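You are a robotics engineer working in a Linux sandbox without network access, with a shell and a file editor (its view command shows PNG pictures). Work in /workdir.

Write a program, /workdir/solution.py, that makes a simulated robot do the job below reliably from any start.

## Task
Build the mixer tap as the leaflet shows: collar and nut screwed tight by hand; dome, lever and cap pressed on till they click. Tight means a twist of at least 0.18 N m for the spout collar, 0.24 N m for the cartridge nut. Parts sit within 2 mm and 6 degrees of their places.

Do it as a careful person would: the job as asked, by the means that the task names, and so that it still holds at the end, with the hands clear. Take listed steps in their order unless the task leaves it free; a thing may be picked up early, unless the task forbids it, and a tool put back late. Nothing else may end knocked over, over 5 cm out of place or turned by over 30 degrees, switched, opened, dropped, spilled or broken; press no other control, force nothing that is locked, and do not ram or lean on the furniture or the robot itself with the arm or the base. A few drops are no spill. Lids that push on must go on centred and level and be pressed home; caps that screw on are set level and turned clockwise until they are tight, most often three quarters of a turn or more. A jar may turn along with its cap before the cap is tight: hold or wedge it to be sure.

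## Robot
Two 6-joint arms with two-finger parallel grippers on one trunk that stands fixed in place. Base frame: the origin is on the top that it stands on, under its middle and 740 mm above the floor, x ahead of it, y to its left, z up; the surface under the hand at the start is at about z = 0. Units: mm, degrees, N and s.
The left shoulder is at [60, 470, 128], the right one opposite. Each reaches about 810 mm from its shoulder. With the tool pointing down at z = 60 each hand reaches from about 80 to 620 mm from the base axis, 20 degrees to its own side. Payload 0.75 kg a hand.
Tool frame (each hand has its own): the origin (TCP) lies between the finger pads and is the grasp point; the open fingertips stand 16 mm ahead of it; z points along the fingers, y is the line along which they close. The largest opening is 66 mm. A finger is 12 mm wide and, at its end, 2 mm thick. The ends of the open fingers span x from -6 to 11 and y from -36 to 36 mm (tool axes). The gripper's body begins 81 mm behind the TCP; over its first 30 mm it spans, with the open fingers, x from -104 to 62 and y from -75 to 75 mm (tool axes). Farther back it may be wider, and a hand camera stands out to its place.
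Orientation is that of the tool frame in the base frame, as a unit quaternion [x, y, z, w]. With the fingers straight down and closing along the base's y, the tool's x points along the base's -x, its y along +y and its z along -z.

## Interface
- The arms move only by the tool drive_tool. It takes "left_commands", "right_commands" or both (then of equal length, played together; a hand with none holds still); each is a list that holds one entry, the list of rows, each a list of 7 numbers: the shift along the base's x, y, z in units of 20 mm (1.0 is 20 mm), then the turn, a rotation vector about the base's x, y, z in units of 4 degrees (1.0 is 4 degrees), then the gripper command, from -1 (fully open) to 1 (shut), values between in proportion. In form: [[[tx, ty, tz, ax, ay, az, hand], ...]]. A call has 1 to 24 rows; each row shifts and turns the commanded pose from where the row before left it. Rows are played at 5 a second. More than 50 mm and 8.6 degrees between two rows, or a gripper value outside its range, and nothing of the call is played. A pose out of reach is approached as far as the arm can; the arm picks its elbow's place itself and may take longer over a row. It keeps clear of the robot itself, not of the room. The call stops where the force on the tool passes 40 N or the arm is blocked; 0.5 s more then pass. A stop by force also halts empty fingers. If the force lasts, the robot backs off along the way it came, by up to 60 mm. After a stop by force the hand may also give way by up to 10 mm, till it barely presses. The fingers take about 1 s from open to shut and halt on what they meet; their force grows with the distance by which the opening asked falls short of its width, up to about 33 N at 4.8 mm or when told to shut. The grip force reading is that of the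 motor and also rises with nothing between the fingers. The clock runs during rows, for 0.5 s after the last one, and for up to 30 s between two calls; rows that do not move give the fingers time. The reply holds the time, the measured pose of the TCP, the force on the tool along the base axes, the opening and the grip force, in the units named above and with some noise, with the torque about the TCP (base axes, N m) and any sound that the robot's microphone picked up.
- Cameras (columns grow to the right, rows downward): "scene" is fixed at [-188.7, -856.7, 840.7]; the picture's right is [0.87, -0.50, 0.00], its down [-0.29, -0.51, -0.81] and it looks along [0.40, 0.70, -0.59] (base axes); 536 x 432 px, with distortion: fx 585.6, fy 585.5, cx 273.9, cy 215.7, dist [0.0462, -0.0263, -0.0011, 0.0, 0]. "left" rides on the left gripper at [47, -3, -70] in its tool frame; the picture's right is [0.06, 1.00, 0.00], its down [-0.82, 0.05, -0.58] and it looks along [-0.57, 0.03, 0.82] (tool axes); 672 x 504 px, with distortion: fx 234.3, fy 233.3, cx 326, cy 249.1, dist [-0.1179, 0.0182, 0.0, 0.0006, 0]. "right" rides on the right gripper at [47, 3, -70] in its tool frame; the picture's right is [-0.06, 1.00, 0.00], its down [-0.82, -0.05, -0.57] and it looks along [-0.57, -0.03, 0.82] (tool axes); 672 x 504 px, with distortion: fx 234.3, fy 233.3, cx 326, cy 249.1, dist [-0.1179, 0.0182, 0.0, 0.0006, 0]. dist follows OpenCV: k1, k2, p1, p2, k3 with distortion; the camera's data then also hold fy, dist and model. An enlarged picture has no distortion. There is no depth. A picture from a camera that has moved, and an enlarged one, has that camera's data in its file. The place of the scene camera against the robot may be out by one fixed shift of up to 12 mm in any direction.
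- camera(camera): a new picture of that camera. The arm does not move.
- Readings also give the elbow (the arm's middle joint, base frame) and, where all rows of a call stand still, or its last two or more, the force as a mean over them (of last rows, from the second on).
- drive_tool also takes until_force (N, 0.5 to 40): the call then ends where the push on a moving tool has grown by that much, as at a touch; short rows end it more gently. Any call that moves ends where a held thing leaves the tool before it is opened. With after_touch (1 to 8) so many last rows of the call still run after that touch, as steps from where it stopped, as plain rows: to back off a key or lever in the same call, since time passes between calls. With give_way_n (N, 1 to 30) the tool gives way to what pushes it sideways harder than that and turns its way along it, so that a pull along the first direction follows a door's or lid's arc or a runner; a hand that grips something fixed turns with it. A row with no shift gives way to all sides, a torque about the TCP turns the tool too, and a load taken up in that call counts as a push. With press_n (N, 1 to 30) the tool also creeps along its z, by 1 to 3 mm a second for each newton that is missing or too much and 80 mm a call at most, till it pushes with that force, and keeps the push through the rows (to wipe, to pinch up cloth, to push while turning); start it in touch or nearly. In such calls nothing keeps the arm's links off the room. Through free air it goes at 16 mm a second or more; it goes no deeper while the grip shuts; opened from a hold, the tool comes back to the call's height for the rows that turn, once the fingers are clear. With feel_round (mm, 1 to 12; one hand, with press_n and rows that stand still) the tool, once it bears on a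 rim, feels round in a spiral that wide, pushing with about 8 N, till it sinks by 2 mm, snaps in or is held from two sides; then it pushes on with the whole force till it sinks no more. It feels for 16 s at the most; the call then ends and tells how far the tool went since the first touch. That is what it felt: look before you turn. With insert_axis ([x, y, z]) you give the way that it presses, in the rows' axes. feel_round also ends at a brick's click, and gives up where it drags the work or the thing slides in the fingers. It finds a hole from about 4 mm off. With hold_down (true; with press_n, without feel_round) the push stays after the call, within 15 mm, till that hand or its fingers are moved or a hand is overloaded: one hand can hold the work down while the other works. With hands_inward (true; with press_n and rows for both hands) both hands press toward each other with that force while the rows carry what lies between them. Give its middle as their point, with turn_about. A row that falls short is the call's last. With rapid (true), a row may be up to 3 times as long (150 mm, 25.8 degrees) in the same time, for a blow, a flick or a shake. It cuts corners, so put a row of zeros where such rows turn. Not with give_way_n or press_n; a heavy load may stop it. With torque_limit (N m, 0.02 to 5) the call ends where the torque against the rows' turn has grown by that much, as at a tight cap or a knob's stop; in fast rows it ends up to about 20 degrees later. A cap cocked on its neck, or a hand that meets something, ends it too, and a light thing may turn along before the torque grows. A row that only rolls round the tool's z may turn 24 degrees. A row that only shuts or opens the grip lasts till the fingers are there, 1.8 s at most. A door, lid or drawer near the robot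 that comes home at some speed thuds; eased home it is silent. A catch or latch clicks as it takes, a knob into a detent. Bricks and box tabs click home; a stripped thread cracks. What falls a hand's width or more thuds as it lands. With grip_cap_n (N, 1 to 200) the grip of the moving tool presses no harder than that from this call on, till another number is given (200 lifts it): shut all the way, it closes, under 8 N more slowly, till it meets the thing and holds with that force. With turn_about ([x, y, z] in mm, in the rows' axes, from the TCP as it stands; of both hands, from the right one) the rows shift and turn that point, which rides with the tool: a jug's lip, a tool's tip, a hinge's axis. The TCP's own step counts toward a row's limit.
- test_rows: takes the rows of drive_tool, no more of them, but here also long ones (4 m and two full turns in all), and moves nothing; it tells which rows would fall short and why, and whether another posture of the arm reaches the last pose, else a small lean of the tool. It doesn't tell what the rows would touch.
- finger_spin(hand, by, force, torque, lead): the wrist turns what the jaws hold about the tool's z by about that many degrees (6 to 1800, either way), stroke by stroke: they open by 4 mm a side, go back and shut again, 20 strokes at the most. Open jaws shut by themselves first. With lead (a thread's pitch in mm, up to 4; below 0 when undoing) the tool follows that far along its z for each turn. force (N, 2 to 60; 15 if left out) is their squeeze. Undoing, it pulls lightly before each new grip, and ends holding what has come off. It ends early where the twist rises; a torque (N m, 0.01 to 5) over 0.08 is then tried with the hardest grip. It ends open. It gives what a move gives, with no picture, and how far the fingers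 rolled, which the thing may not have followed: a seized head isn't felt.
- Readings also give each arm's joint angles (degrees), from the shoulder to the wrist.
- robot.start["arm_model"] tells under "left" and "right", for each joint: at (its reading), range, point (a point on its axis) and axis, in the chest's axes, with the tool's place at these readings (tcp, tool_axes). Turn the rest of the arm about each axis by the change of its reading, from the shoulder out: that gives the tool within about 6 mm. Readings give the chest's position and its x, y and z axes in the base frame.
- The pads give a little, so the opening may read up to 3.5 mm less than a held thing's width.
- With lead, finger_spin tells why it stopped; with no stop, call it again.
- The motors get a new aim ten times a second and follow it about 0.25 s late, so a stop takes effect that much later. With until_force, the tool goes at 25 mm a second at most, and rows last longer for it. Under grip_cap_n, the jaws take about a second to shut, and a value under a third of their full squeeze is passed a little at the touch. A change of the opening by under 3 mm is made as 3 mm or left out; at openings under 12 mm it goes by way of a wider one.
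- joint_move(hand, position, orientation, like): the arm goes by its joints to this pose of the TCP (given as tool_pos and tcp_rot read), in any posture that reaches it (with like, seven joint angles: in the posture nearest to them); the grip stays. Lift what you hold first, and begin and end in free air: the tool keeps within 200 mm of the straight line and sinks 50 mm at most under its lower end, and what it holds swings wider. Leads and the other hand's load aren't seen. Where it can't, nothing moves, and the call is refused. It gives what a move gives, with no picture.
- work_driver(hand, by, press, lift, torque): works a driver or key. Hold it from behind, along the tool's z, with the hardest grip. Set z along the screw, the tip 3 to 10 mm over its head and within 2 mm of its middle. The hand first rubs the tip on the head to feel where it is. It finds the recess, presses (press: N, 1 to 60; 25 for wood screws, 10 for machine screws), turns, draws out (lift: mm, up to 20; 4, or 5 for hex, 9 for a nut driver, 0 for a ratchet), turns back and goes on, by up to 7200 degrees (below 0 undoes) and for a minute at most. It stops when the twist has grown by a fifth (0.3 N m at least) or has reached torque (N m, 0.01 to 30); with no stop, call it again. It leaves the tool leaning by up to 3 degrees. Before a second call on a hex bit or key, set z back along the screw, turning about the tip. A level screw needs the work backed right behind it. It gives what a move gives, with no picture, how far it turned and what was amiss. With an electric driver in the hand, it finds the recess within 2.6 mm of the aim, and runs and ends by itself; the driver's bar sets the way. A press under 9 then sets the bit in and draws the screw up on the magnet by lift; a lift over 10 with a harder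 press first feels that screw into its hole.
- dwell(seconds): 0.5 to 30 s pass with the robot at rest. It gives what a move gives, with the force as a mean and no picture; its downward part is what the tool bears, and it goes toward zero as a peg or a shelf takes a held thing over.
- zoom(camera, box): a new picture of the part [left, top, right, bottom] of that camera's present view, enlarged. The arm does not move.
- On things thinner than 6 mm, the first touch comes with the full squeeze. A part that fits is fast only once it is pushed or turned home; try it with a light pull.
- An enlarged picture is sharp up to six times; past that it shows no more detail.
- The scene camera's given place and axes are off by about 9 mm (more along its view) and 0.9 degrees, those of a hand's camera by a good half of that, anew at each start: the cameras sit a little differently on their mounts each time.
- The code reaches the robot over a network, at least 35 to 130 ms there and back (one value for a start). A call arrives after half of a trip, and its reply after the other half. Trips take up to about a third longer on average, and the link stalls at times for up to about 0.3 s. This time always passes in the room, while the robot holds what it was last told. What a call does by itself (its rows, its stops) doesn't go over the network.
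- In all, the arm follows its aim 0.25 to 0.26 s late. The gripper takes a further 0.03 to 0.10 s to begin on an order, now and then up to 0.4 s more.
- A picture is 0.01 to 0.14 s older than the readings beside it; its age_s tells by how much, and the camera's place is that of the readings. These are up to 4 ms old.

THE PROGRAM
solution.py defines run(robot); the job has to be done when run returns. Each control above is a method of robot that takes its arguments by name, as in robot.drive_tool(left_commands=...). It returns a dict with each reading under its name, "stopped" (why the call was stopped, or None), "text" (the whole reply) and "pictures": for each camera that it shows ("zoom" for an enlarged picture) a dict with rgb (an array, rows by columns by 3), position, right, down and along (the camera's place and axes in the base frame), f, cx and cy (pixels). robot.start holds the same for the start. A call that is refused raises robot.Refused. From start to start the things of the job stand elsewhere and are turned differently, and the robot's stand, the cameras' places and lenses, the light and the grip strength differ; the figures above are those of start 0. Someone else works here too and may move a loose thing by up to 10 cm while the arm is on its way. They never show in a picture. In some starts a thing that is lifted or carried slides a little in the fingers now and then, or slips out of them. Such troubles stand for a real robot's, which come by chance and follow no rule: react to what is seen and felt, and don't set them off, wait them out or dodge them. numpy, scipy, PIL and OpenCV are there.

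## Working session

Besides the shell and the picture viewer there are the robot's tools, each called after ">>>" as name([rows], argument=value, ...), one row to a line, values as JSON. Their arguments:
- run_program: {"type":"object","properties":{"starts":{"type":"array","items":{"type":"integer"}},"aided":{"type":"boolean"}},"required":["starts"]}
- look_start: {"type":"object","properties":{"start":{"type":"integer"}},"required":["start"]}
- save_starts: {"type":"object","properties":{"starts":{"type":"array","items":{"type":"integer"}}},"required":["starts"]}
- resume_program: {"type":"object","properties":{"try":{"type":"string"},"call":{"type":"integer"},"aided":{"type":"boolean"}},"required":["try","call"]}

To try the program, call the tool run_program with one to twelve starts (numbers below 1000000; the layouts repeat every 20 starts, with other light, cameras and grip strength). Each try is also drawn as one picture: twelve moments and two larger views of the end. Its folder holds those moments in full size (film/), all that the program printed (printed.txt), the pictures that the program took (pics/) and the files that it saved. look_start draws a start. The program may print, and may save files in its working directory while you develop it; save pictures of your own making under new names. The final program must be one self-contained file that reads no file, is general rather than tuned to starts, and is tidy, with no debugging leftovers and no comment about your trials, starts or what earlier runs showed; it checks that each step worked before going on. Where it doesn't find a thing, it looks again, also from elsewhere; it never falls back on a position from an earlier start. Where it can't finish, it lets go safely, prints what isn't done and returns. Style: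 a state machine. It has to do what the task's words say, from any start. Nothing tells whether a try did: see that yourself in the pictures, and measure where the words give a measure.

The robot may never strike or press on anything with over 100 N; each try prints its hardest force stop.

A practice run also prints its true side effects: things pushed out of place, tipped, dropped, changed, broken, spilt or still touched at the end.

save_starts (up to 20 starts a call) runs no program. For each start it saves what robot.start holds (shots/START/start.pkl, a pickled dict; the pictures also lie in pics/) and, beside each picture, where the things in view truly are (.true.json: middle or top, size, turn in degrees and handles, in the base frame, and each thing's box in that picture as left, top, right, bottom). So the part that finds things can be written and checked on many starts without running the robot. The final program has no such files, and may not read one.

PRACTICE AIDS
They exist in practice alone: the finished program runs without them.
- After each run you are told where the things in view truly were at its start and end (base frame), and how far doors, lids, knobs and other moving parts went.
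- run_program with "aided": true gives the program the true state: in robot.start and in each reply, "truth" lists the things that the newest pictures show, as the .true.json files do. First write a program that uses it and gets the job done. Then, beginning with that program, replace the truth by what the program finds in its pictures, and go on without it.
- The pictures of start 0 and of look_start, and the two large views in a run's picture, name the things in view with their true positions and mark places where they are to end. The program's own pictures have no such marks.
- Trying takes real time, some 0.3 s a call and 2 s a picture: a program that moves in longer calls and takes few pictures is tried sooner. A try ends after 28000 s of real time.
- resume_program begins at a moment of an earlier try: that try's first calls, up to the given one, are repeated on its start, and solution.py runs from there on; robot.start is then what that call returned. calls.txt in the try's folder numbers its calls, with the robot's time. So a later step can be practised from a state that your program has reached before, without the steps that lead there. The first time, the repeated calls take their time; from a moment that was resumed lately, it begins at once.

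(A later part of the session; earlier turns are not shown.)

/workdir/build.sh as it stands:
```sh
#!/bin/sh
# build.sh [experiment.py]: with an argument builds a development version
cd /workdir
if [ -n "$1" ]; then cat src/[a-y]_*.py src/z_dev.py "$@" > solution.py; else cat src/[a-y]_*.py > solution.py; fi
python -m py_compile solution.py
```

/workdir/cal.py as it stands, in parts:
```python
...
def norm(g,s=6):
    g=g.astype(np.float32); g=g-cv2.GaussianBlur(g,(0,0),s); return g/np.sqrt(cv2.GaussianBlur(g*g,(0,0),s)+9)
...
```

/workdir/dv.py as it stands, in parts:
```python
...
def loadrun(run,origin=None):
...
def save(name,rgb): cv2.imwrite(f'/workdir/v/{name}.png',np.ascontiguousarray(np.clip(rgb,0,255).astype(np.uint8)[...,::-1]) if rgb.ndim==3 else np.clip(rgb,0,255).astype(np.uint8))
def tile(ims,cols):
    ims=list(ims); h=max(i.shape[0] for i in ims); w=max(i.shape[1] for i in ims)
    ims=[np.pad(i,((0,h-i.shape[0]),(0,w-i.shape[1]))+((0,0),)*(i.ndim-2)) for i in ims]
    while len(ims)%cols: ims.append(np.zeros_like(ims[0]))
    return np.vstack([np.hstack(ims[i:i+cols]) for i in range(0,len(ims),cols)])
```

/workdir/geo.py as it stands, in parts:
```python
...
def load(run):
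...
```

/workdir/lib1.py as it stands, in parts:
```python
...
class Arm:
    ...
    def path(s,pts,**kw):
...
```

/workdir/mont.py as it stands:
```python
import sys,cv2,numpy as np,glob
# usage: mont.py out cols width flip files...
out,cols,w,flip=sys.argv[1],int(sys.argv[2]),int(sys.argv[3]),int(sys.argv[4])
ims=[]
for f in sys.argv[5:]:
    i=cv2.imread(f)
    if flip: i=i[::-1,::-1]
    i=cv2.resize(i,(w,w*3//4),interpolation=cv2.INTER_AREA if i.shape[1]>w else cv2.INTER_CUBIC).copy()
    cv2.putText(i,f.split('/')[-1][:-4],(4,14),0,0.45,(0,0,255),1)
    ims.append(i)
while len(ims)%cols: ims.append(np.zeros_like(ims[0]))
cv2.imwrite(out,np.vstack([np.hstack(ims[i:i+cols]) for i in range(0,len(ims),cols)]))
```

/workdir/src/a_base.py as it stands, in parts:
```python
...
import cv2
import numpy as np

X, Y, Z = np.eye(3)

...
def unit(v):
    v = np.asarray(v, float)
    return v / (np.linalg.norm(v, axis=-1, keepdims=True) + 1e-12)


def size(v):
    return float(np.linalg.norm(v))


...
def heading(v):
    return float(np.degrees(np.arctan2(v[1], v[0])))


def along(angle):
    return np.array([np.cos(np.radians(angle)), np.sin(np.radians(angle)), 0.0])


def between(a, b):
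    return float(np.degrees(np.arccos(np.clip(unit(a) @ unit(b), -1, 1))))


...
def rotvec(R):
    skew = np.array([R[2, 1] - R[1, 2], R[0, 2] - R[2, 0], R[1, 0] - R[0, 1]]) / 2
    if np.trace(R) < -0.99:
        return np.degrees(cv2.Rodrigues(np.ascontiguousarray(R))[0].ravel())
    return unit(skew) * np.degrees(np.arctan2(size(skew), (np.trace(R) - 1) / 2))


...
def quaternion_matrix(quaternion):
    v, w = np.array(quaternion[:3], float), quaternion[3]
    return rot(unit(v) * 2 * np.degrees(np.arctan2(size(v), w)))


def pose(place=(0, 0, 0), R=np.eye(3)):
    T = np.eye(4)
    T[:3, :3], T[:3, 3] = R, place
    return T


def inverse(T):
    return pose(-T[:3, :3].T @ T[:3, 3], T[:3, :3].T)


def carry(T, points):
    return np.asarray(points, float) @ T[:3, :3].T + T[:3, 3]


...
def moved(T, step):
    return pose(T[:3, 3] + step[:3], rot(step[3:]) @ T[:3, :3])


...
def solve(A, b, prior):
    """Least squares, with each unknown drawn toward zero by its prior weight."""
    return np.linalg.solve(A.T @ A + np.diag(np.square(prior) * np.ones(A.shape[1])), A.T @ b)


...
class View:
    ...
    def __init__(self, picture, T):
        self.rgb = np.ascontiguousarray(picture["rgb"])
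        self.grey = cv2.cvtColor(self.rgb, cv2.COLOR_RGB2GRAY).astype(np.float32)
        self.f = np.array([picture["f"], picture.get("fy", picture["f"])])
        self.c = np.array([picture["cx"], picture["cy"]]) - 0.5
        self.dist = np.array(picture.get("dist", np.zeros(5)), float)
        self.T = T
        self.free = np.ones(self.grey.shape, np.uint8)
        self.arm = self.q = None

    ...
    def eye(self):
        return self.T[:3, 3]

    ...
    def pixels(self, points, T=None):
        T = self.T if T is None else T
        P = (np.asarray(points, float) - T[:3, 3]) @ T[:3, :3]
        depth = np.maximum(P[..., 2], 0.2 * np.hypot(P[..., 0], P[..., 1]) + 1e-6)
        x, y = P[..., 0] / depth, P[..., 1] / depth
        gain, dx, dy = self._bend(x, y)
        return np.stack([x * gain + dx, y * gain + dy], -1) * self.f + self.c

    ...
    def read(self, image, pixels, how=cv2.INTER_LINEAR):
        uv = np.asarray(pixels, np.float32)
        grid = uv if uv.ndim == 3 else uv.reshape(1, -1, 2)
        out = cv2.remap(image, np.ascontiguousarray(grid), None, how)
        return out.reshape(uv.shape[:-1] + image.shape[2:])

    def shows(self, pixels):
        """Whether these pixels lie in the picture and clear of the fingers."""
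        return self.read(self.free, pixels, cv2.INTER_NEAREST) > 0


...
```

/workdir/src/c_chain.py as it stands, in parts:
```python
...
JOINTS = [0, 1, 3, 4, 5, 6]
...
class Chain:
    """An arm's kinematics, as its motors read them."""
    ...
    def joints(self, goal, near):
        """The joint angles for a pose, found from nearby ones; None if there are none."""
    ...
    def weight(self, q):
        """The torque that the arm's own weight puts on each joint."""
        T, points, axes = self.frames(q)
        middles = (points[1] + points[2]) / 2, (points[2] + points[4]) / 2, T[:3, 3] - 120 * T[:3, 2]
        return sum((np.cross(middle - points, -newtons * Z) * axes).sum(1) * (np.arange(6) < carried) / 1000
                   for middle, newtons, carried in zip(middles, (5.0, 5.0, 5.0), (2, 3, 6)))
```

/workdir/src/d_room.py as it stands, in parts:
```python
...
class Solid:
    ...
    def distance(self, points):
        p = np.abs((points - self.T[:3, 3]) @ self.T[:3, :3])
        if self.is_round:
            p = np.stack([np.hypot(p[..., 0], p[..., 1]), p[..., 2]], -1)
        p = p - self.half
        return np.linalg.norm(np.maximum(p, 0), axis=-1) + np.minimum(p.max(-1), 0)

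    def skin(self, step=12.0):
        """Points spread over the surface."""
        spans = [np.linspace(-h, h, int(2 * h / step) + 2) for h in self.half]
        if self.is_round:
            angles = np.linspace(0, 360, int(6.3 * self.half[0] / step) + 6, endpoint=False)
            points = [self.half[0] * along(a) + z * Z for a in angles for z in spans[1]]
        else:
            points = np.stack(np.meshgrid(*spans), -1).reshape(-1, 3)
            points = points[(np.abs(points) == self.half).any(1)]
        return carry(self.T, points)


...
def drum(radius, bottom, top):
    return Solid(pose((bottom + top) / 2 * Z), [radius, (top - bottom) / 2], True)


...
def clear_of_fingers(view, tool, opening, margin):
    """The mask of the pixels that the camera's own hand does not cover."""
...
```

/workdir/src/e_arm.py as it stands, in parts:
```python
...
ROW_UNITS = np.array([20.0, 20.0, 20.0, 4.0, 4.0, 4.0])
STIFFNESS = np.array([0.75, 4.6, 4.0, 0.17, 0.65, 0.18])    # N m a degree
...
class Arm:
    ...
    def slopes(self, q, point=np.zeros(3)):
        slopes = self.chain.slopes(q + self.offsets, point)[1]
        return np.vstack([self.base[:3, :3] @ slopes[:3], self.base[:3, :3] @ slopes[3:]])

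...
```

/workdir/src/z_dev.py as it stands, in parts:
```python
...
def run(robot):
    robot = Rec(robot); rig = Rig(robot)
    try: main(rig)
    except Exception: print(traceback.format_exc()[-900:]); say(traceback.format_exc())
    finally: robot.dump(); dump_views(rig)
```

```bash
cd /workdir && cat > lagdump.py <<'EOF'
from dv import *
def track(run,h):
    log=pickle.load(open(glob.glob(f'runs/{run}*')[0]+'/log.pkl','rb')); ch=Chain(log[0][2],h); aim=None; out=[]
    for i,(n,kw,r) in enumerate(log):
        if n=='joint_move' and kw['hand']==h: aim=pose(kw['position'],quaternion_matrix(kw['orientation']))
        if n=='drive_tool' and h+'_commands' in kw:
            for row in kw[h+'_commands'][0]: aim=moved(aim,np.array(row[:6])*ROW_UNITS)
        if aim is not None and (n=='drive_tool' and h+'_commands' in kw or n=='dwell'):
            q=np.array(r[h+'_joint angles'])[JOINTS]; T,s=ch.slopes(q); q=q+solve(s[:3],np.array(r[h+'_tool_pos'])-T[:3,3],3.)
            out.append((i,len(kw[h+'_commands'][0]) if n!='dwell' else 0,ch.joints(aim,q),q,-ch.weight(q)/STIFFNESS,r))
    return out
if __name__=='__main__':
    O=track(sys.argv[1],sys.argv[2]); a,b=int(sys.argv[3]),int(sys.argv[4])
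    f=lambda v:' '.join(f'{x:5.2f}' for x in v)
    for p,o in zip(O,O[1:]):
        if a<=o[0]<=b: print(o[0],o[1],'dc',f(np.clip(o[2]-p[2],-9,9)),'| dq',f(np.clip(o[3]-p[3],-9,9)),'| lag',f(o[2]-o[3]-o[4]),'|',o[5][sys.argv[2]+'_contact_force'])
EOF
python lagdump.py 009 right 30 85
```

```text
31 21 dc  7.23  8.34 -4.85 -9.00  1.35  9.00 | dq  7.10  7.00 -4.50 -9.00  1.20  9.00 | lag  0.20  0.46  0.22  0.15 -0.09  0.15 | [-0.5, -0.5, -0.6]
33 13 dc -8.63 -9.00  9.00  9.00 -9.00 -9.00 | dq -8.20 -9.00  9.00  9.00 -9.00 -9.00 | lag -0.23 -1.13  0.84 -0.14 -0.31 -0.12 | [2.9, 4.4, 0.9]
34 4 dc -0.01  0.26 -0.57 -0.18  1.05 -0.03 | dq  0.01 -0.04 -0.12 -0.20  0.84 -0.00 | lag -0.24 -0.83  0.39 -0.11 -0.10 -0.15 | [-0.8, -0.7, -1.8]
35 4 dc -0.19 -0.56  0.57  0.00 -1.05  0.00 | dq -0.23 -0.51  0.53 -0.01 -1.25 -0.30 | lag -0.19 -0.89  0.43 -0.10  0.12  0.15 | [2.4, 3.5, 0.7]
36 4 dc  0.33 -0.03 -0.05 -0.01  0.35 -0.30 | dq  0.02 -0.06  0.03  0.11  0.25 -0.10 | lag  0.11 -0.85  0.35 -0.22  0.21 -0.05 | [0.5, 1.7, -0.5]
37 4 dc -0.00  0.00  0.03  0.11  0.12 -0.10 | dq  0.00 -0.04 -0.01  0.00  0.07  0.00 | lag  0.11 -0.81  0.39 -0.11  0.26 -0.15 | [1.6, 2.3, -0.8]
38 9 dc  0.07  1.35  2.80 -0.13 -3.08  0.72 | dq  0.17  0.18  2.23 -0.31 -2.37  0.70 | lag  0.02  0.36  0.97  0.09 -0.44 -0.13 | [0.7, 0.2, 1.2]
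39 4 dc -0.34  0.20 -0.28  0.21  0.95 -0.30 | dq -0.08  0.08  0.19  0.11  0.50 -0.20 | lag -0.24  0.48  0.49  0.18  0.00 -0.22 | [-1.3, -1.6, -0.2]
40 4 dc  0.00 -0.03  0.19 -0.03 -0.74  0.02 | dq -0.05  0.20 -0.02  0.29 -0.41 -0.40 | lag -0.19  0.25  0.70 -0.14 -0.32  0.20 | [-0.7, -1.3, 0.3]
41 4 dc -0.09 -1.29 -0.02  0.30 -0.01 -0.40 | dq -0.17 -0.00 -0.03  0.41 -0.02 -0.30 | lag -0.12 -1.04  0.71 -0.27 -0.32  0.10 | [2.4, 3.9, 0.3]
42 4 dc  0.35 -0.29 -0.03 -0.34  0.41  0.48 | dq  0.01 -0.16  0.04  0.00  0.02  0.20 | lag  0.22 -1.16  0.64 -0.61  0.07  0.37 | [2.5, 4.0, -0.4]
43 4 dc  0.06  1.81 -1.14 -0.22 -0.73  0.14 | dq  0.01  0.37 -0.99 -0.30  0.02  0.10 | lag  0.27  0.28  0.50 -0.52 -0.67  0.41 | [-2.9, -4.0, -0.7]
44 4 dc -0.47  0.05  0.61  0.08  0.83 -0.05 | dq -0.17  0.05  0.29 -0.09  0.17  0.20 | lag -0.03  0.28  0.82 -0.35 -0.01  0.16 | [0.2, 0.0, 1.2]
45 4 dc  0.47  0.05 -0.04 -0.09  0.11  0.20 | dq  0.25 -0.01  0.01 -0.32  0.11  0.60 | lag  0.19  0.34  0.77 -0.12 -0.01 -0.24 | [-0.6, -1.5, 0.1]
46 4 dc  0.11 -2.12  1.10  0.36 -1.45 -0.44 | dq  0.32 -0.46  0.68  0.51 -0.89 -0.90 | lag -0.02 -1.32  1.20 -0.28 -0.57  0.22 | [3.5, 5.0, 0.5]
47 4 dc -0.41  1.68 -0.13  0.14  1.15 -0.13 | dq -0.12  0.00  0.37 -0.11  0.37  0.40 | lag -0.32  0.36  0.70 -0.03  0.21 -0.31 | [1.5, 1.4, 1.2]
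48 4 dc -0.14 -1.77  0.37 -0.11 -1.05  0.40 | dq -0.14 -0.46  0.58 -0.11 -0.76  0.00 | lag -0.32 -0.96  0.49 -0.02 -0.08  0.09 | [3.3, 4.9, 1.4]
49 4 dc -0.02  1.48  0.58 -0.12 -0.45  0.00 | dq -0.05 -0.02  0.58 -0.08 -0.30  0.20 | lag -0.29  0.55  0.49 -0.05 -0.23 -0.11 | [-0.6, -0.6, -0.1]
50 4 dc  0.37  0.42 -1.55 -0.09  1.09  0.20 | dq  0.06  0.43 -0.91 -0.01  0.48  0.20 | lag  0.02  0.54 -0.16 -0.13  0.38 -0.11 | [-2.8, -3.2, -1.7]
51 4 dc  0.10 -1.80  0.06 -0.71 -0.64  0.20 | dq  0.00 -0.04 -0.61 -0.70  0.21  0.10 | lag  0.12 -1.22  0.51 -0.11 -0.46 -0.01 | [1.4, 2.4, -0.6]
52 4 dc  0.13  1.90 -0.61  0.23  1.34  0.10 | dq  0.15  0.31 -0.27  0.12  0.82 -0.10 | lag  0.09  0.37  0.17 -0.00  0.05  0.19 | [-1.5, -2.8, -1.2]
53 4 dc  0.01 -2.09  1.58 -0.05 -1.23 -0.10 | dq -0.02 -0.73  1.20 -0.00 -1.19  0.00 | lag  0.12 -1.00  0.54 -0.04  0.01  0.09 | [3.8, 4.2, 0.8]
54 4 dc -0.54  1.53  0.23  0.49 -0.40 -0.38 | dq -0.19  0.04  0.09  0.30 -0.32 -0.40 | lag -0.23  0.49  0.68  0.14 -0.06  0.12 | [0.0, 0.9, 0.8]
55 4 dc  0.45  0.27 -1.39 -0.06  0.92 -0.01 | dq  0.19  0.11 -0.51 -0.00  0.49  0.30 | lag  0.03  0.65 -0.21  0.08  0.37 -0.19 | [-2.2, -3.8, -0.9]
56 4 dc -0.36  0.08  0.03 -0.00  0.02  0.30 | dq  0.01  0.13 -0.19  0.00  0.14  0.30 | lag -0.34  0.60  0.01  0.07  0.25 -0.19 | [-0.9, -2.5, 0.0]
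57 4 dc -0.24 -1.81  1.09  0.23  0.03 -0.36 | dq -0.34 -0.04  0.26  0.29  0.34 -0.60 | lag -0.24 -1.16  0.85  0.01 -0.06  0.05 | [4.0, 4.8, -0.2]
58 4 dc  0.39  0.02 -0.02  0.02 -0.23  0.02 | dq -0.00 -0.19  0.31  0.10 -0.20  0.20 | lag  0.16 -0.96  0.52 -0.07 -0.10 -0.13 | [3.9, 4.5, 1.1]
59 4 dc  0.20 -0.19  0.31 -0.52 -0.43  0.20 | dq  0.02 -0.03  0.01  0.00 -0.18 -0.20 | lag  0.34 -1.11  0.81 -0.59 -0.34  0.27 | [3.2, 3.0, 0.6]
60 4 dc  0.07 -0.03  0.01  0.07 -0.20 -0.20 | dq  0.16 -0.01 -0.01 -0.01 -0.01  0.00 | lag  0.25 -1.13  0.84 -0.51 -0.54  0.07 | [2.9, 4.6, 0.5]
61 4 dc -0.63 -0.01 -0.01 -0.01 -0.29 -0.00 | dq -0.12 -0.24  0.32 -0.18 -0.77 -0.00 | lag -0.25 -0.91  0.50 -0.33 -0.05  0.07 | [2.5, 3.3, 1.5]
62 4 dc  0.61  1.65  0.32 -0.18  0.20 -0.00 | dq  0.19  0.43  0.07 -0.20  0.17 -0.10 | lag  0.16  0.32  0.75 -0.31 -0.03  0.17 | [-1.2, -1.8, -1.2]
63 4 dc -0.48  0.08 -1.63 -0.21  0.78 -0.10 | dq -0.19  0.03 -0.99 -0.23  0.60 -0.20 | lag -0.13  0.38  0.11 -0.28  0.15  0.27 | [-2.6, -2.8, -1.8]
64 4 dc  0.34  0.12 -0.09  0.95  0.47 -0.20 | dq  0.09 -0.01 -0.01  0.33  0.10  0.20 | lag  0.13  0.51  0.03  0.33  0.53 -0.13 | [-2.0, -2.7, -0.1]
65 4 dc  0.04  0.22 -0.01 -0.10  0.31  0.20 | dq  0.08  0.10 -0.04  0.29  0.75  0.20 | lag  0.09  0.63  0.06 -0.07  0.08 -0.13 | [-1.3, -3.3, -0.3]
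66 4 dc -0.31 -0.00 -0.04 -0.75 -0.63  0.20 | dq -0.09  0.15 -0.19 -0.49 -0.05  0.00 | lag -0.14  0.48  0.21 -0.31 -0.50  0.07 | [-2.5, -3.4, -0.9]
67 4 dc  0.33 -1.92  1.21 -0.07 -0.78  0.00 | dq  0.07 -0.24  0.43 -0.21 -0.90  0.20 | lag  0.13 -1.21  0.99 -0.16 -0.37 -0.13 | [3.6, 5.3, 0.9]
68 24 dc -4.47  1.42 -0.38  9.00  0.39 -9.00 | dq -3.96 -0.08  0.26  9.00 -0.04 -9.00 | lag -0.38  0.28  0.35  0.01  0.05 -0.59 | [-1.0, -1.4, -0.1]
69 22 dc -3.01  1.41 -2.14  9.00  4.14 -9.00 | dq -3.04  1.26 -1.85  9.00  3.75 -9.00 | lag -0.35  0.45  0.06 -0.40  0.39 -0.30 | [-0.8, -0.7, -0.4]
70 4 dc -0.07 -1.83 -0.01 -0.87  0.14  0.11 | dq -0.17 -0.45  0.00 -0.29  0.28 -0.10 | lag -0.26 -0.94  0.05 -0.97  0.25 -0.09 | [1.3, 2.1, -0.2]
71 4 dc  0.39  1.70  0.00 -0.23 -0.74 -0.10 | dq  0.08  0.04  0.00 -0.30 -0.68 -0.30 | lag  0.06  0.72  0.05 -0.88  0.20  0.11 | [0.2, -0.5, 0.9]
72 4 dc -0.45  0.32  0.00  0.07  0.74 -0.30 | dq -0.03  0.40  0.01 -0.11  0.30 -0.20 | lag -0.37  0.64  0.04 -0.70  0.62  0.01 | [-1.3, -1.6, -0.7]
73 4 dc -0.09 -1.82  0.01 -0.11  0.21 -0.20 | dq -0.23 -0.04 -0.09 -0.08  0.79  0.00 | lag -0.22 -1.14  0.14 -0.74  0.04 -0.19 | [1.5, 1.1, -1.6]
74 4 dc  0.48 -0.05 -0.09 -0.09 -0.54  0.00 | dq -0.01 -0.08 -0.20  0.10 -0.17 -0.10 | lag  0.27 -1.11  0.25 -0.92 -0.33 -0.09 | [1.3, 1.7, -0.5]
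75 4 dc  0.08  1.92 -0.20  1.14  0.66 -0.10 | dq  0.19  0.00 -0.02  1.00 -0.32 -0.30 | lag  0.16  0.80  0.07 -0.81  0.64  0.11 | [-0.6, -0.4, 0.8]
76 4 dc -0.47  0.20 -0.02 -1.06  0.26  1.00 | dq -0.14  0.41 -0.02 -0.91  0.68  0.70 | lag -0.18  0.60  0.07 -0.94  0.21  0.40 | [-1.8, -1.9, -1.3]
77 4 dc  0.43 -2.00 -0.02  0.04 -0.74 -0.01 | dq  0.06 -0.41 -0.00 -0.08 -0.40  0.40 | lag  0.19 -1.00  0.05 -0.82 -0.12 -0.01 | [0.5, 1.6, -0.4]
78 4 dc  0.11  1.77 -0.01 -0.37  0.51  0.40 | dq  0.10  0.16  0.04 -0.11 -0.10  0.20 | lag  0.20  0.61  0.01 -1.08  0.49  0.19 | [-0.3, -0.7, 1.2]
79 4 dc -0.45 -1.72  0.04  0.06  0.12 -0.89 | dq -0.02 -0.03 -0.01 -0.20  0.20 -0.60 | lag -0.23 -1.08  0.06 -0.81  0.40 -0.10 | [2.2, 1.8, -1.3]
80 17 dc -9.00  9.00 -9.00 -9.00  9.00  9.00 | dq -9.00  8.70 -9.00 -9.00  9.00  9.00 | lag -0.19  0.91 -0.74 -0.21  0.56  0.28 | [-4.7, -2.5, -0.7]
82 15 dc -9.00 -9.00  9.00  9.00 -9.00 -9.00 | dq -9.00 -9.00  9.00  9.00 -9.00 -9.00 | lag -0.27 -0.91  0.44 -0.65  0.02 -0.03 | [4.3, 2.0, 0.3]
84 24 dc  9.00 -9.00  9.00 -9.00 -9.00  9.00 | dq  9.00 -9.00  9.00 -9.00 -9.00  9.00 | lag  0.19 -0.93  0.70  0.88 -0.22  0.00 | [1.0, 3.3, -0.1]
85 5 dc -0.00  0.00 -0.00  0.00  0.00 -0.00 | dq  0.01 -0.02  0.02  0.01  0.01  0.00 | lag  0.18 -0.91  0.67  0.87 -0.23  0.00 | [1.7, 1.7, -0.2]
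```

```bash
cd /workdir && python mont.py v/a.png 6 336 1 runs/009_start0/pics/*zoom.png; ls -la --time-style=full-iso runs/009_start0/pics/*.png | awk '{print $7,$9}' | sed 's/\.[0-9]* .*\// /' | tr '\n' ';'; python -c "
import cv2,glob
print({cv2.imread(f).shape for f in glob.glob('runs/009_start0/pics/*zoom.png')})"; sed -n '28,36p' runs/009_start0/calls.txt; uptime
```

```text
00:00:00 000_left.png;00:00:00 000_right.png;00:00:00 000_scene.png;00:00:00 006_left.png;00:00:00 008_left.png;00:00:00 012_left.png;00:00:00 015_left.png;00:00:00 019_left.png;00:00:00 021_left.png;00:00:00 025_right.png;00:00:00 029_right.png;00:00:00 034_right.png;00:00:00 037_right.png;00:00:00 039_right.png;00:00:00 042_right.png;00:00:00 101_zoom.png;00:00:00 103_zoom.png;00:00:00 107_zoom.png;00:00:00 109_zoom.png;00:00:00 112_zoom.png;00:00:00 115_zoom.png;00:00:00 118_zoom.png;00:00:00 120_zoom.png;00:00:00 124_zoom.png;00:00:00 126_zoom.png;00:00:00 128_zoom.png;00:00:00 132_zoom.png;00:00:00 134_zoom.png;00:00:00 137_zoom.png;00:00:00 139_zoom.png;00:00:00 141_zoom.png;00:00:00 209_zoom.png;00:00:00 211_zoom.png;00:00:00 214_zoom.png;00:00:00 217_zoom.png;00:00:00 219_zoom.png;00:00:00 221_zoom.png;00:00:00 223_zoom.png;00:00:00 227_zoom.png;00:00:00 229_zoom.png;00:00:00 231_zoom.png;00:00:00 234_zoom.png;{(506, 672, 3)}
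28 69.8 s camera
29 72.6 s drive_tool
30 72.6 s camera
31 77.9 s drive_tool
32 77.9 s camera
33 98.8 s drive_tool
34 100.2 s drive_tool
35 101.6 s drive_tool
36 102.9 s drive_tool
 10:52:09 up  1:22,  0 users,  load average: 0.08, 0.05, 0.15
```

View /workdir/v/a.png

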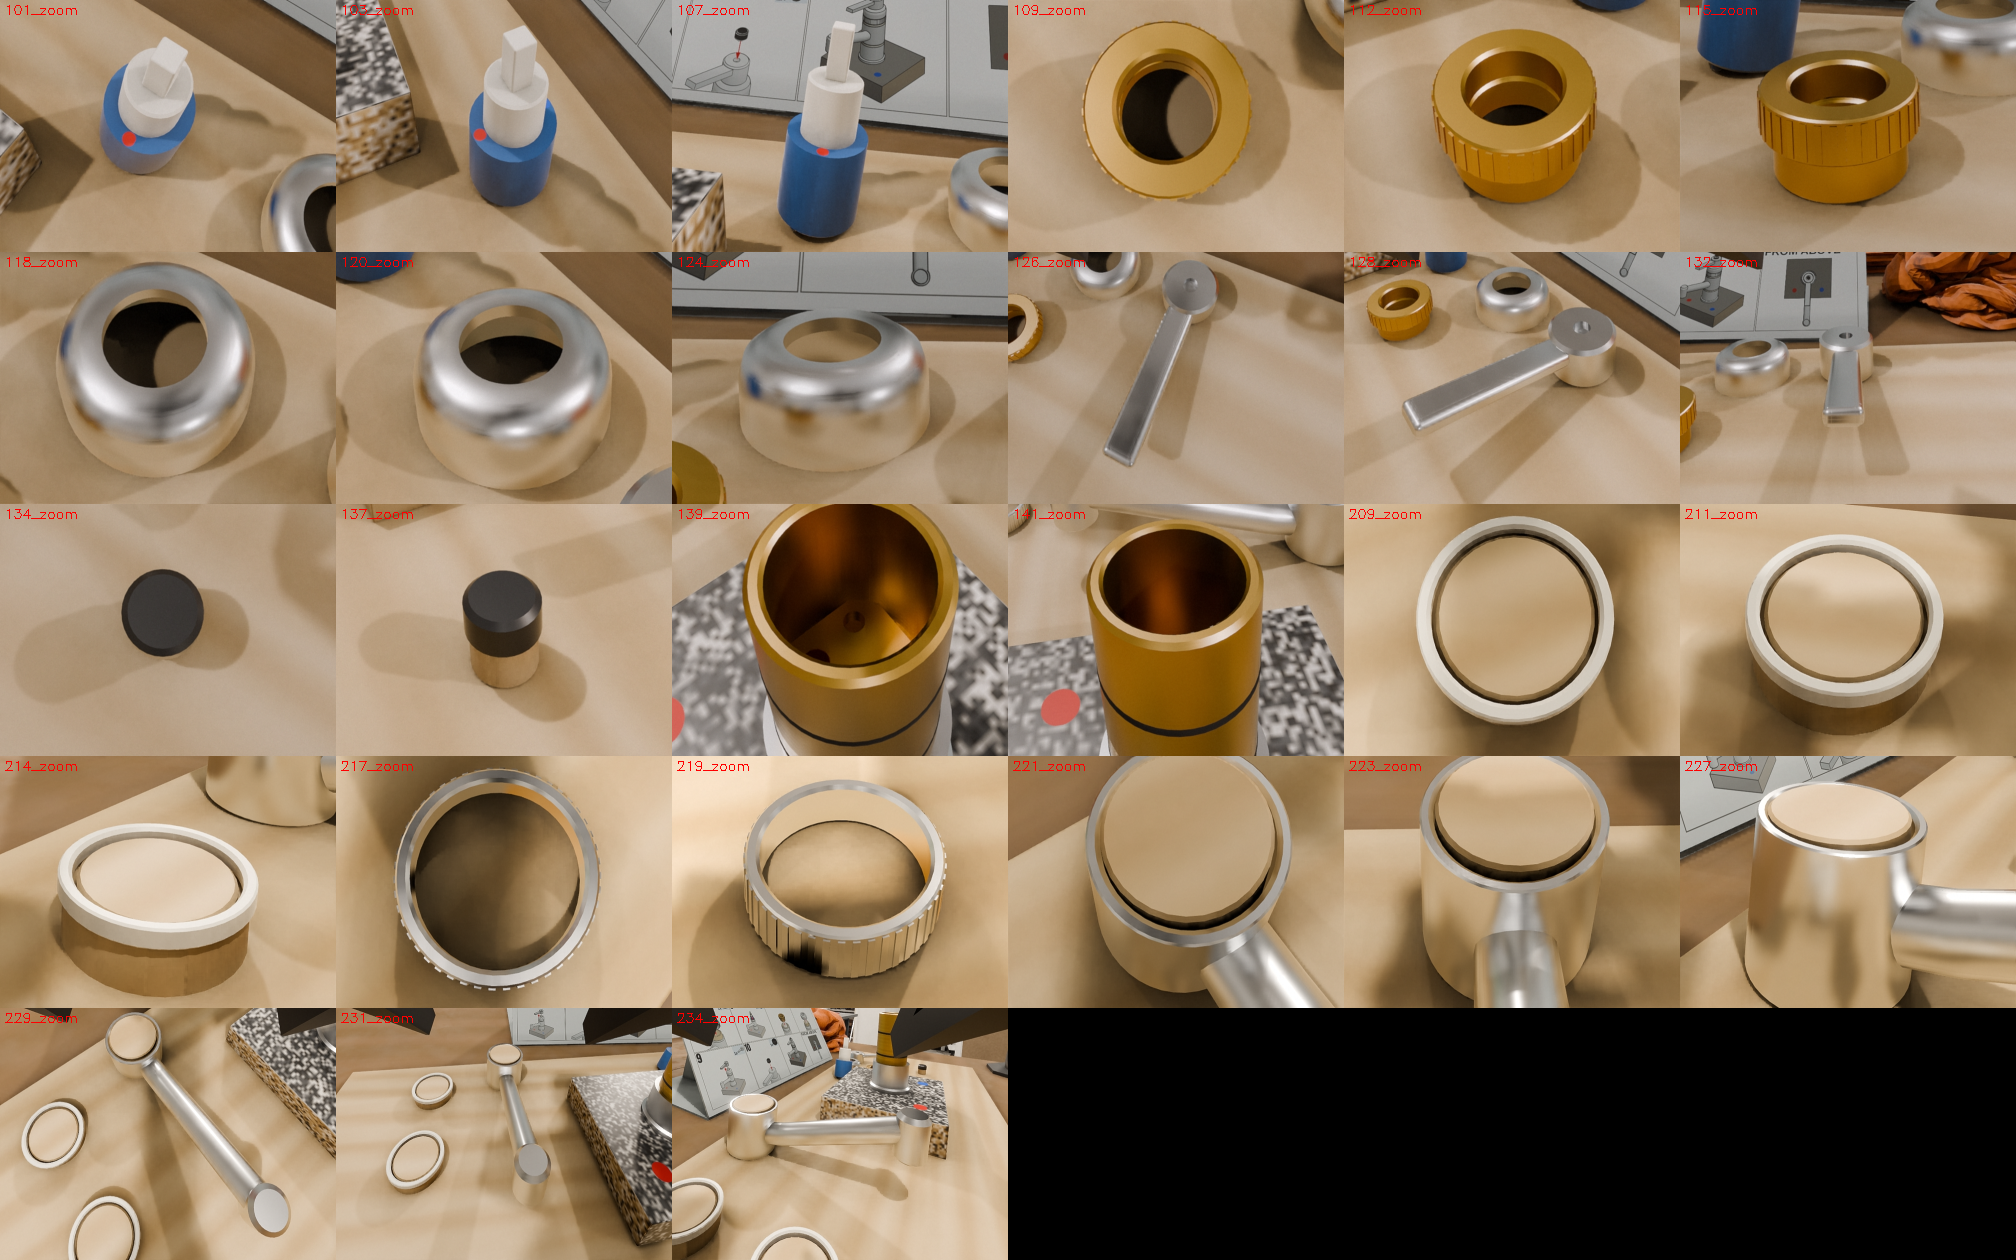

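```bash
cd /workdir
cat >> dv.py <<'EOF'
def loadviews(run):
    """views with the poses the program believed"""
    log,V,o=loadrun(run); d=glob.glob(f'/workdir/runs/{run}*')[0] if not os.path.isdir(f'/workdir/runs/{run}') else f'/workdir/runs/{run}'
    S=pickle.load(open(d+'/state.pkl','rb')); out={}
    for v in V:
        s=S['views'].get(v.i)
        if s:
            v.T=s['T']; v.tool=s['tool']; v.q=s['q']; v.hand=s['hand']; v.free=clear_of_fingers(v,s['tool'],s['opening'],1.0); v.n=int(os.path.basename(v.file)[:3]); out[v.n]=v
    return log,out,o,S
EOF
cat > src/g_shape.py <<'EOF'


# ---------------------------------------------------------------- fitting a part's edges to pictures

class Shape:
    """The edges of a part: a turned body (its section as radius, height) and rods or bars on it."""

    def __init__(self, section, extras=(), skip=()):
        self.section, self.extras = np.array(section, float), list(extras)
        runs = np.roll(self.section, -1, 0) - self.section
        bends = np.array([between(np.r_[a, 0], np.r_[b, 0]) for a, b in zip(np.roll(runs, 1, 0), runs)])
        self.circles = [(r, z) for (r, z), bend in zip(self.section, bends) if bend > 30 and r > 1 and (r, z) not in skip]
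        self.walls = [(a + share * run, unit([run[1], -run[0]])) for a, run in zip(self.section, runs) if run[1] > 0
                      for share in (np.arange(int(size(run) / 2.5) + 1) + 0.5) / (int(size(run) / 2.5) + 1)]
        self.radius, self.low, self.high = self.section[:, 0].max(), self.section[:, 1].min(), self.section[:, 1].max()
        body = np.zeros((int(10 * (self.high - self.low)) + 21, int(10 * self.radius) + 21), np.uint8)
        outline = np.round((self.section - [0, self.low]) * 10 + 10).astype(np.int32)
        self.body = cv2.erode(cv2.fillPoly(body, [outline], 1), np.ones((3, 3)))
        self.solids = [drum(self.radius, self.low, self.high)] + self.extras
        self.skin = np.vstack([solid.skin(10.0) for solid in self.solids])
        self.middle = (self.skin.min(0) + self.skin.max(0)) / 2

    def contains(self, points):
        row = np.clip((points[..., 2] - self.low) * 10 + 10.5, 0, self.body.shape[0] - 1).astype(int)
        column = np.clip(np.hypot(points[..., 0], points[..., 1]) * 10 + 10.5, 12, self.body.shape[1] - 1).astype(int)
        return np.any([self.body[row, column] > 0] + [extra.distance(points) < -0.3 for extra in self.extras], 0)

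    def edges(self, eye):
        """Points on the edges that show from an eye in the part's own frame, and their normals."""
        points, runs = [], []
        for r, z in self.circles:
            angles = np.radians(np.linspace(0, 360, int(2 * r) + 8, endpoint=False))
            points.append(np.c_[r * np.cos(angles), r * np.sin(angles), np.full_like(angles, z)])
            runs.append(np.c_[-np.sin(angles), np.cos(angles), 0 * angles])
        for (r, z), (out, up) in self.walls:
            cosine = (r - up * (eye[2] - z) / out) / (size(eye[:2]) + 1e-9)
            for angle in np.degrees(np.arccos(cosine)) * np.array([-1, 1]) if abs(cosine) < 1 else ():
                way = along(heading(eye) + angle)
                points.append([r * way + z * Z])
                runs.append([np.cross(out * way + up * Z, eye - r * way - z * Z)])
        for extra in self.extras:
            for a, b in extra.lines(eye):
                shares = np.linspace(0.04, 0.96, int(size(b - a) / 3) + 2)
                points.append(a + np.outer(shares, b - a))
                runs.append(np.tile(b - a, (len(shares), 1)))
        points, runs = np.vstack(points), np.vstack(runs)
        rays = unit(eye - points)
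        shown = ~self.contains(points[:, None] + rays[:, None] * np.geomspace(0.4, 90, 44)[:, None]).any(1)
        return points[shown], unit(np.cross(runs, rays))[shown]


def visible_edges(shape, T, view, screens):
    """The part's edges that neither the fingers nor other solids hide from a view."""
    points, normals = shape.edges(carry(inverse(T), view.eye))
    points, normals = carry(T, points), normals @ T[:3, :3].T
    shown = view.shows(view.pixels(points))
    if screens:
        samples = points[:, None] + unit(view.eye - points)[:, None] * np.geomspace(2, 120, 24)[:, None]
        for solid in screens:
            shown &= solid.distance(samples).min(1) > 0
    return points[shown], normals[shown]


def edge_strength(view, points, normals, offsets):
    """How sharp an edge the picture has at each offset along the normals, from 0 to 1."""
    runs = unit(np.cross(normals, view.eye - points))
    pixel = size(view.eye - points.mean(0)) / view.f[0]
    step = offsets[1] - offsets[0]
    extra = int(np.ceil(4 * pixel / step)) + 1
    line = points[:, None] + normals[:, None] * (offsets[0] + step * np.arange(-extra, len(offsets) + extra))[:, None]
    colours = sum(view.read(view.tones, view.pixels(line + runs[:, None] * s)) for s in (-0.8, -0.27, 0.27, 0.8)) / 4
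    fine, broad = (gaussian_filter1d(colours, max(0.5, width * pixel / step), 1, order=1) for width in (0.7, 2.0))
    sharp = np.maximum(np.linalg.norm(fine, axis=-1) - np.linalg.norm(broad, axis=-1), 0)[:, extra:-extra] * pixel / step
    return sharp / (sharp + 0.012)


class Fit:
    """A part's pose, and how well its edges agree with the pictures."""

    def __init__(self, shape, views, T, reach=3.0, spread=(5.0, 5.0, 5.0, 8.0, 8.0, 8.0), screens=()):
        self.T, self.score, self.count = T, 0.0, 0
        prior, total = 1 / np.array(spread), np.zeros(6)
        for widths in (np.geomspace(reach, max(0.6, reach / 3), 10), np.geomspace(0.7, 0.25, 8)):
            offsets = np.arange(-2.2 * widths[0] - 1, 2.2 * widths[0] + 1, max(0.1, widths[-1] / 4))
            found = [(view, *visible_edges(shape, self.T, view, screens)) for view in views]
            found = [(points, normals, edge_strength(view, points, normals, offsets))
                     for view, points, normals in found if len(points) > 5]
            if not found:
                return
            points, normals, strength = (np.vstack(column) for column in zip(*found))
            slopes = np.c_[normals, np.radians(np.cross(points - self.T[:3, 3], normals))]
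            step = np.zeros(6)
            for width in np.repeat(widths, 2):
                pull = strength * np.exp(-0.5 * ((offsets - (slopes @ step)[:, None]) / width) ** 2)
                mass = pull.sum(1) * (offsets[1] - offsets[0]) + 1e-9
                weight = np.sqrt(mass / (mass + 0.08)) / (3 * width)
                aim = pull @ offsets / (pull.sum(1) + 1e-9)
                step = solve(slopes * weight[:, None], (aim + slopes @ total) * weight, prior) - total
            self.T, total = moved(self.T, step), total + step
        near = np.abs(offsets - (slopes @ step)[:, None]) < 0.35
        self.score = float(np.mean((strength * near).max(1)) - np.mean(maximum_filter1d(strength, 7, 1)) / 2)
        self.count = len(points)
EOF
python - <<'EOF'
p='/workdir/src/a_base.py'; s=open(p).read()
s=s.replace("import numpy as np\n","import numpy as np\nfrom scipy.ndimage import gaussian_filter1d, maximum_filter1d\n")
s=s.replace("        self.f = np.array","        self.tones = np.log(self.rgb.astype(np.float32) + 30)\n        self.f = np.array")
open(p,'w').write(s)
p='/workdir/src/d_room.py'; s=open(p).read()
s=s.replace('''    def skin(self''','''    def lines(self, eye):
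        """The ends of the straight edges: a box's twelve, or a cylinder's outline from an eye."""
        if self.is_round:
            seen = carry(inverse(self.T), eye)
            angle = np.degrees(np.arccos(min(1.0, self.half[0] / size(seen[:2]))))
            ends = [[self.half[0] * along(heading(seen) + side * angle) + end * self.half[1] * Z for end in (-1, 1)]
                    for side in (-1, 1)]
        else:
            ends = [[np.roll([end, a, b], k) * self.half for end in (-1, 1)]
                    for k in range(3) for a in (-1, 1) for b in (-1, 1)]
        return carry(self.T, ends)

    def skin(self''')
open(p,'w').write(s)
EOF
cat >> dv.py <<'EOF'
def overlay(v,shape,T,screens=(),scale=1.0,im=None,col=(0,255,0)):
    im=(cv2.resize(v.rgb,None,fx=scale,fy=scale,interpolation=cv2.INTER_CUBIC) if im is None else im).copy()
    P,N=visible_edges(shape,T,v,screens)
    if len(P):
        for p in (v.pixels(P)+.5)*scale-.5: cv2.circle(im,(int(p[0]*16),int(p[1]*16)),14,col,-1,cv2.LINE_AA,4)
    return im
def heat(views,T,rs,zs):
    H=np.zeros((len(zs),len(rs)))
    for v in views:
        g=cv2.GaussianBlur(v.tones,(0,0),0.8); gx=cv2.Sobel(g,-1,1,0)/8; gy=cv2.Sobel(g,-1,0,1)/8
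        a=np.radians(np.arange(0,360,4.))
        for i,z in enumerate(zs):
            f=lambda a:v.pixels(carry(T,np.stack([rs[:,None]*np.cos(a),rs[:,None]*np.sin(a),np.full((len(rs),len(a)),z)],-1)))
            u=f(a).astype(np.float32); t=unit(f(a+1e-3)-f(a))
            G=np.linalg.norm(cv2.remap(gx,u[...,0],u[...,1],1)*t[...,1:]-cv2.remap(gy,u[...,0],u[...,1],1)*t[...,:1],axis=-1)
            H[i]+=(G/(G+0.04)).mean(1)
    return H/len(views)
def peaks(H,rs,zs,n=10):
    from scipy.ndimage import maximum_filter
    P=np.argwhere(H==maximum_filter(H,5)); P=sorted(P,key=lambda p:-H[tuple(p)])[:n]
    return sorted([(round(float(rs[j]),1),round(float(zs[i]),1),round(float(H[i,j]),2)) for i,j in P],key=lambda p:-p[1])
def tilt(T): return between(T[:3,2],Z)
EOF
cat > t8.py <<'EOF'
from dv import *
log,V,o,S=loadviews('009')
tube=lambda ri,ro,z0,z1,c=0.6:[(ri,z0),(ro,z0),(ro,z1-c),(ro-c,z1),(ri+c,z1),(ri,z1-c)]
items=[('ring',tube(22.6,26,0,5),(100,270,24),(209,211,214)),
('collar',tube(22.4,26,0,14,1),(261-370,239,12),(217,219)),
('spout',tube(22.6,26,0,48,1),(120,170,12),(221,223,227)),
('column',tube(18,22,100,163,1),(0,0,0),(139,141)),
('nut',[(13,0),(17.5,0),(17.5,11),(20.5,11),(20.5,21),(19.7,22),(13,22),(12.3,21)],(50,-160,12),(109,112,115)),
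('dome',[(24,0),(26,0),(26,12),(25.6,14.5),(24.5,16.8),(22.8,18.5),(20.5,19.6),(18,20),(14,20),(14,18),(24,14)],(118,-193,12),(118,120,124)),
('cap',[(0,0),(9.5,0),(9.5,7),(8.3,8),(0,8)],(-40,-250,26),(134,137)),
]
ims=[]
for n,sec,p,ids in items:
    sh=Shape(sec); W=[V[i] for i in ids]; t=time.time(); f=Fit(sh,W,pose(p),2.0,(3,3,.5,2,2,1)); t=time.time()-t
    print(n,f.T[:3,3],rotvec(f.T[:3,:3]),round(f.score,2),f.count,round(t,2))
    rs=np.arange(5,28,.15); zs=np.arange(max(sh.low-2,sh.high-24),sh.high+2,.15); H=heat(W,f.T,rs,zs); print('   ',peaks(H,rs,zs,9))
    ims.append(overlay(W[1],sh,f.T)[::-1,::-1])
save('a',tile(ims,3))
EOF
python t8.py
```

```text
ring [100.11 269.95  24.35] [-0.07 -0.27 -0.  ] 0.52 827 0.2
    [(20.6, 4.7, 0.55), (26.2, 4.4, 0.73), (21.1, 4.3, 0.57), (22.3, 4.0, 0.83), (21.5, 2.9, 0.61), (20.2, 2.8, 0.8), (22.3, 2.6, 0.57), (21.2, 2.0, 0.77), (22.1, 1.6, 0.64)]
collar [-109.11  239.32   12.53] [-0.13 -0.46 -0.  ] 0.6 567 0.14
    [(22.0, 15.1, 0.49), (25.4, 13.9, 0.71), (23.3, 13.9, 0.62), (26.0, 13.3, 0.7), (22.3, 13.0, 0.73), (26.2, 11.0, 0.54), (26.6, 8.5, 0.51), (22.4, 0.5, 0.76), (22.4, -0.1, 0.74)]
spout [120.41 170.19  13.35] [ 0.69 -0.91  0.  ] 0.45 784 0.23
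    [(22.9, 49.3, 0.47), (24.7, 48.7, 0.43), (21.5, 48.6, 0.45), (23.3, 48.3, 0.54), (22.3, 47.7, 0.51), (26.0, 46.9, 0.49), (23.0, 46.8, 0.45), (22.1, 46.6, 0.46), (22.7, 45.6, 0.46)]
column [ 0.37  0.35 -0.66] [ 0.01  0.02 -0.  ] 0.61 468 0.14
    [(19.1, 164.7, 0.41), (19.0, 163.2, 0.75), (20.9, 163.0, 0.63), (17.9, 161.8, 0.85), (22.1, 161.8, 0.67), (21.4, 159.1, 0.41), (19.9, 158.8, 0.42), (24.2, 139.0, 0.41), (23.3, 139.0, 0.41)]
nut [  50.54 -159.52   11.73] [ 0.66 -0.28 -0.  ] 0.61 598 0.16
    [(12.4, 22.7, 0.56), (13.4, 21.8, 0.81), (20.0, 21.8, 0.77), (20.6, 21.2, 0.79), (12.5, 20.8, 0.8), (13.6, 19.9, 0.52), (12.5, 11.3, 0.54), (12.4, 9.7, 0.53), (13.0, 9.1, 0.54)]
dome [ 118.09 -193.28   11.7 ] [-2.09  0.96 -0.01] 0.46 336 0.13
    [(13.7, 20.2, 0.61), (22.3, 19.9, 0.4), (23.5, 19.4, 0.39), (24.4, 17.8, 0.45), (12.5, 17.6, 0.45), (13.1, 17.0, 0.44), (25.1, 16.0, 0.41), (25.9, -0.4, 0.37), (25.4, -1.4, 0.4)]
cap [ -39.79 -249.97   25.34] [-0.69  0.4  -0.  ] 0.58 139 0.05
    [(8.0, 8.0, 0.66), (9.5, 6.5, 0.86), (8.6, 5.2, 0.36), (7.7, 4.1, 0.32), (9.2, 2.5, 0.46), (9.5, 0.8, 0.43), (10.7, 0.2, 0.36), (9.5, 0.1, 0.42), (9.5, -1.4, 0.5)]
```

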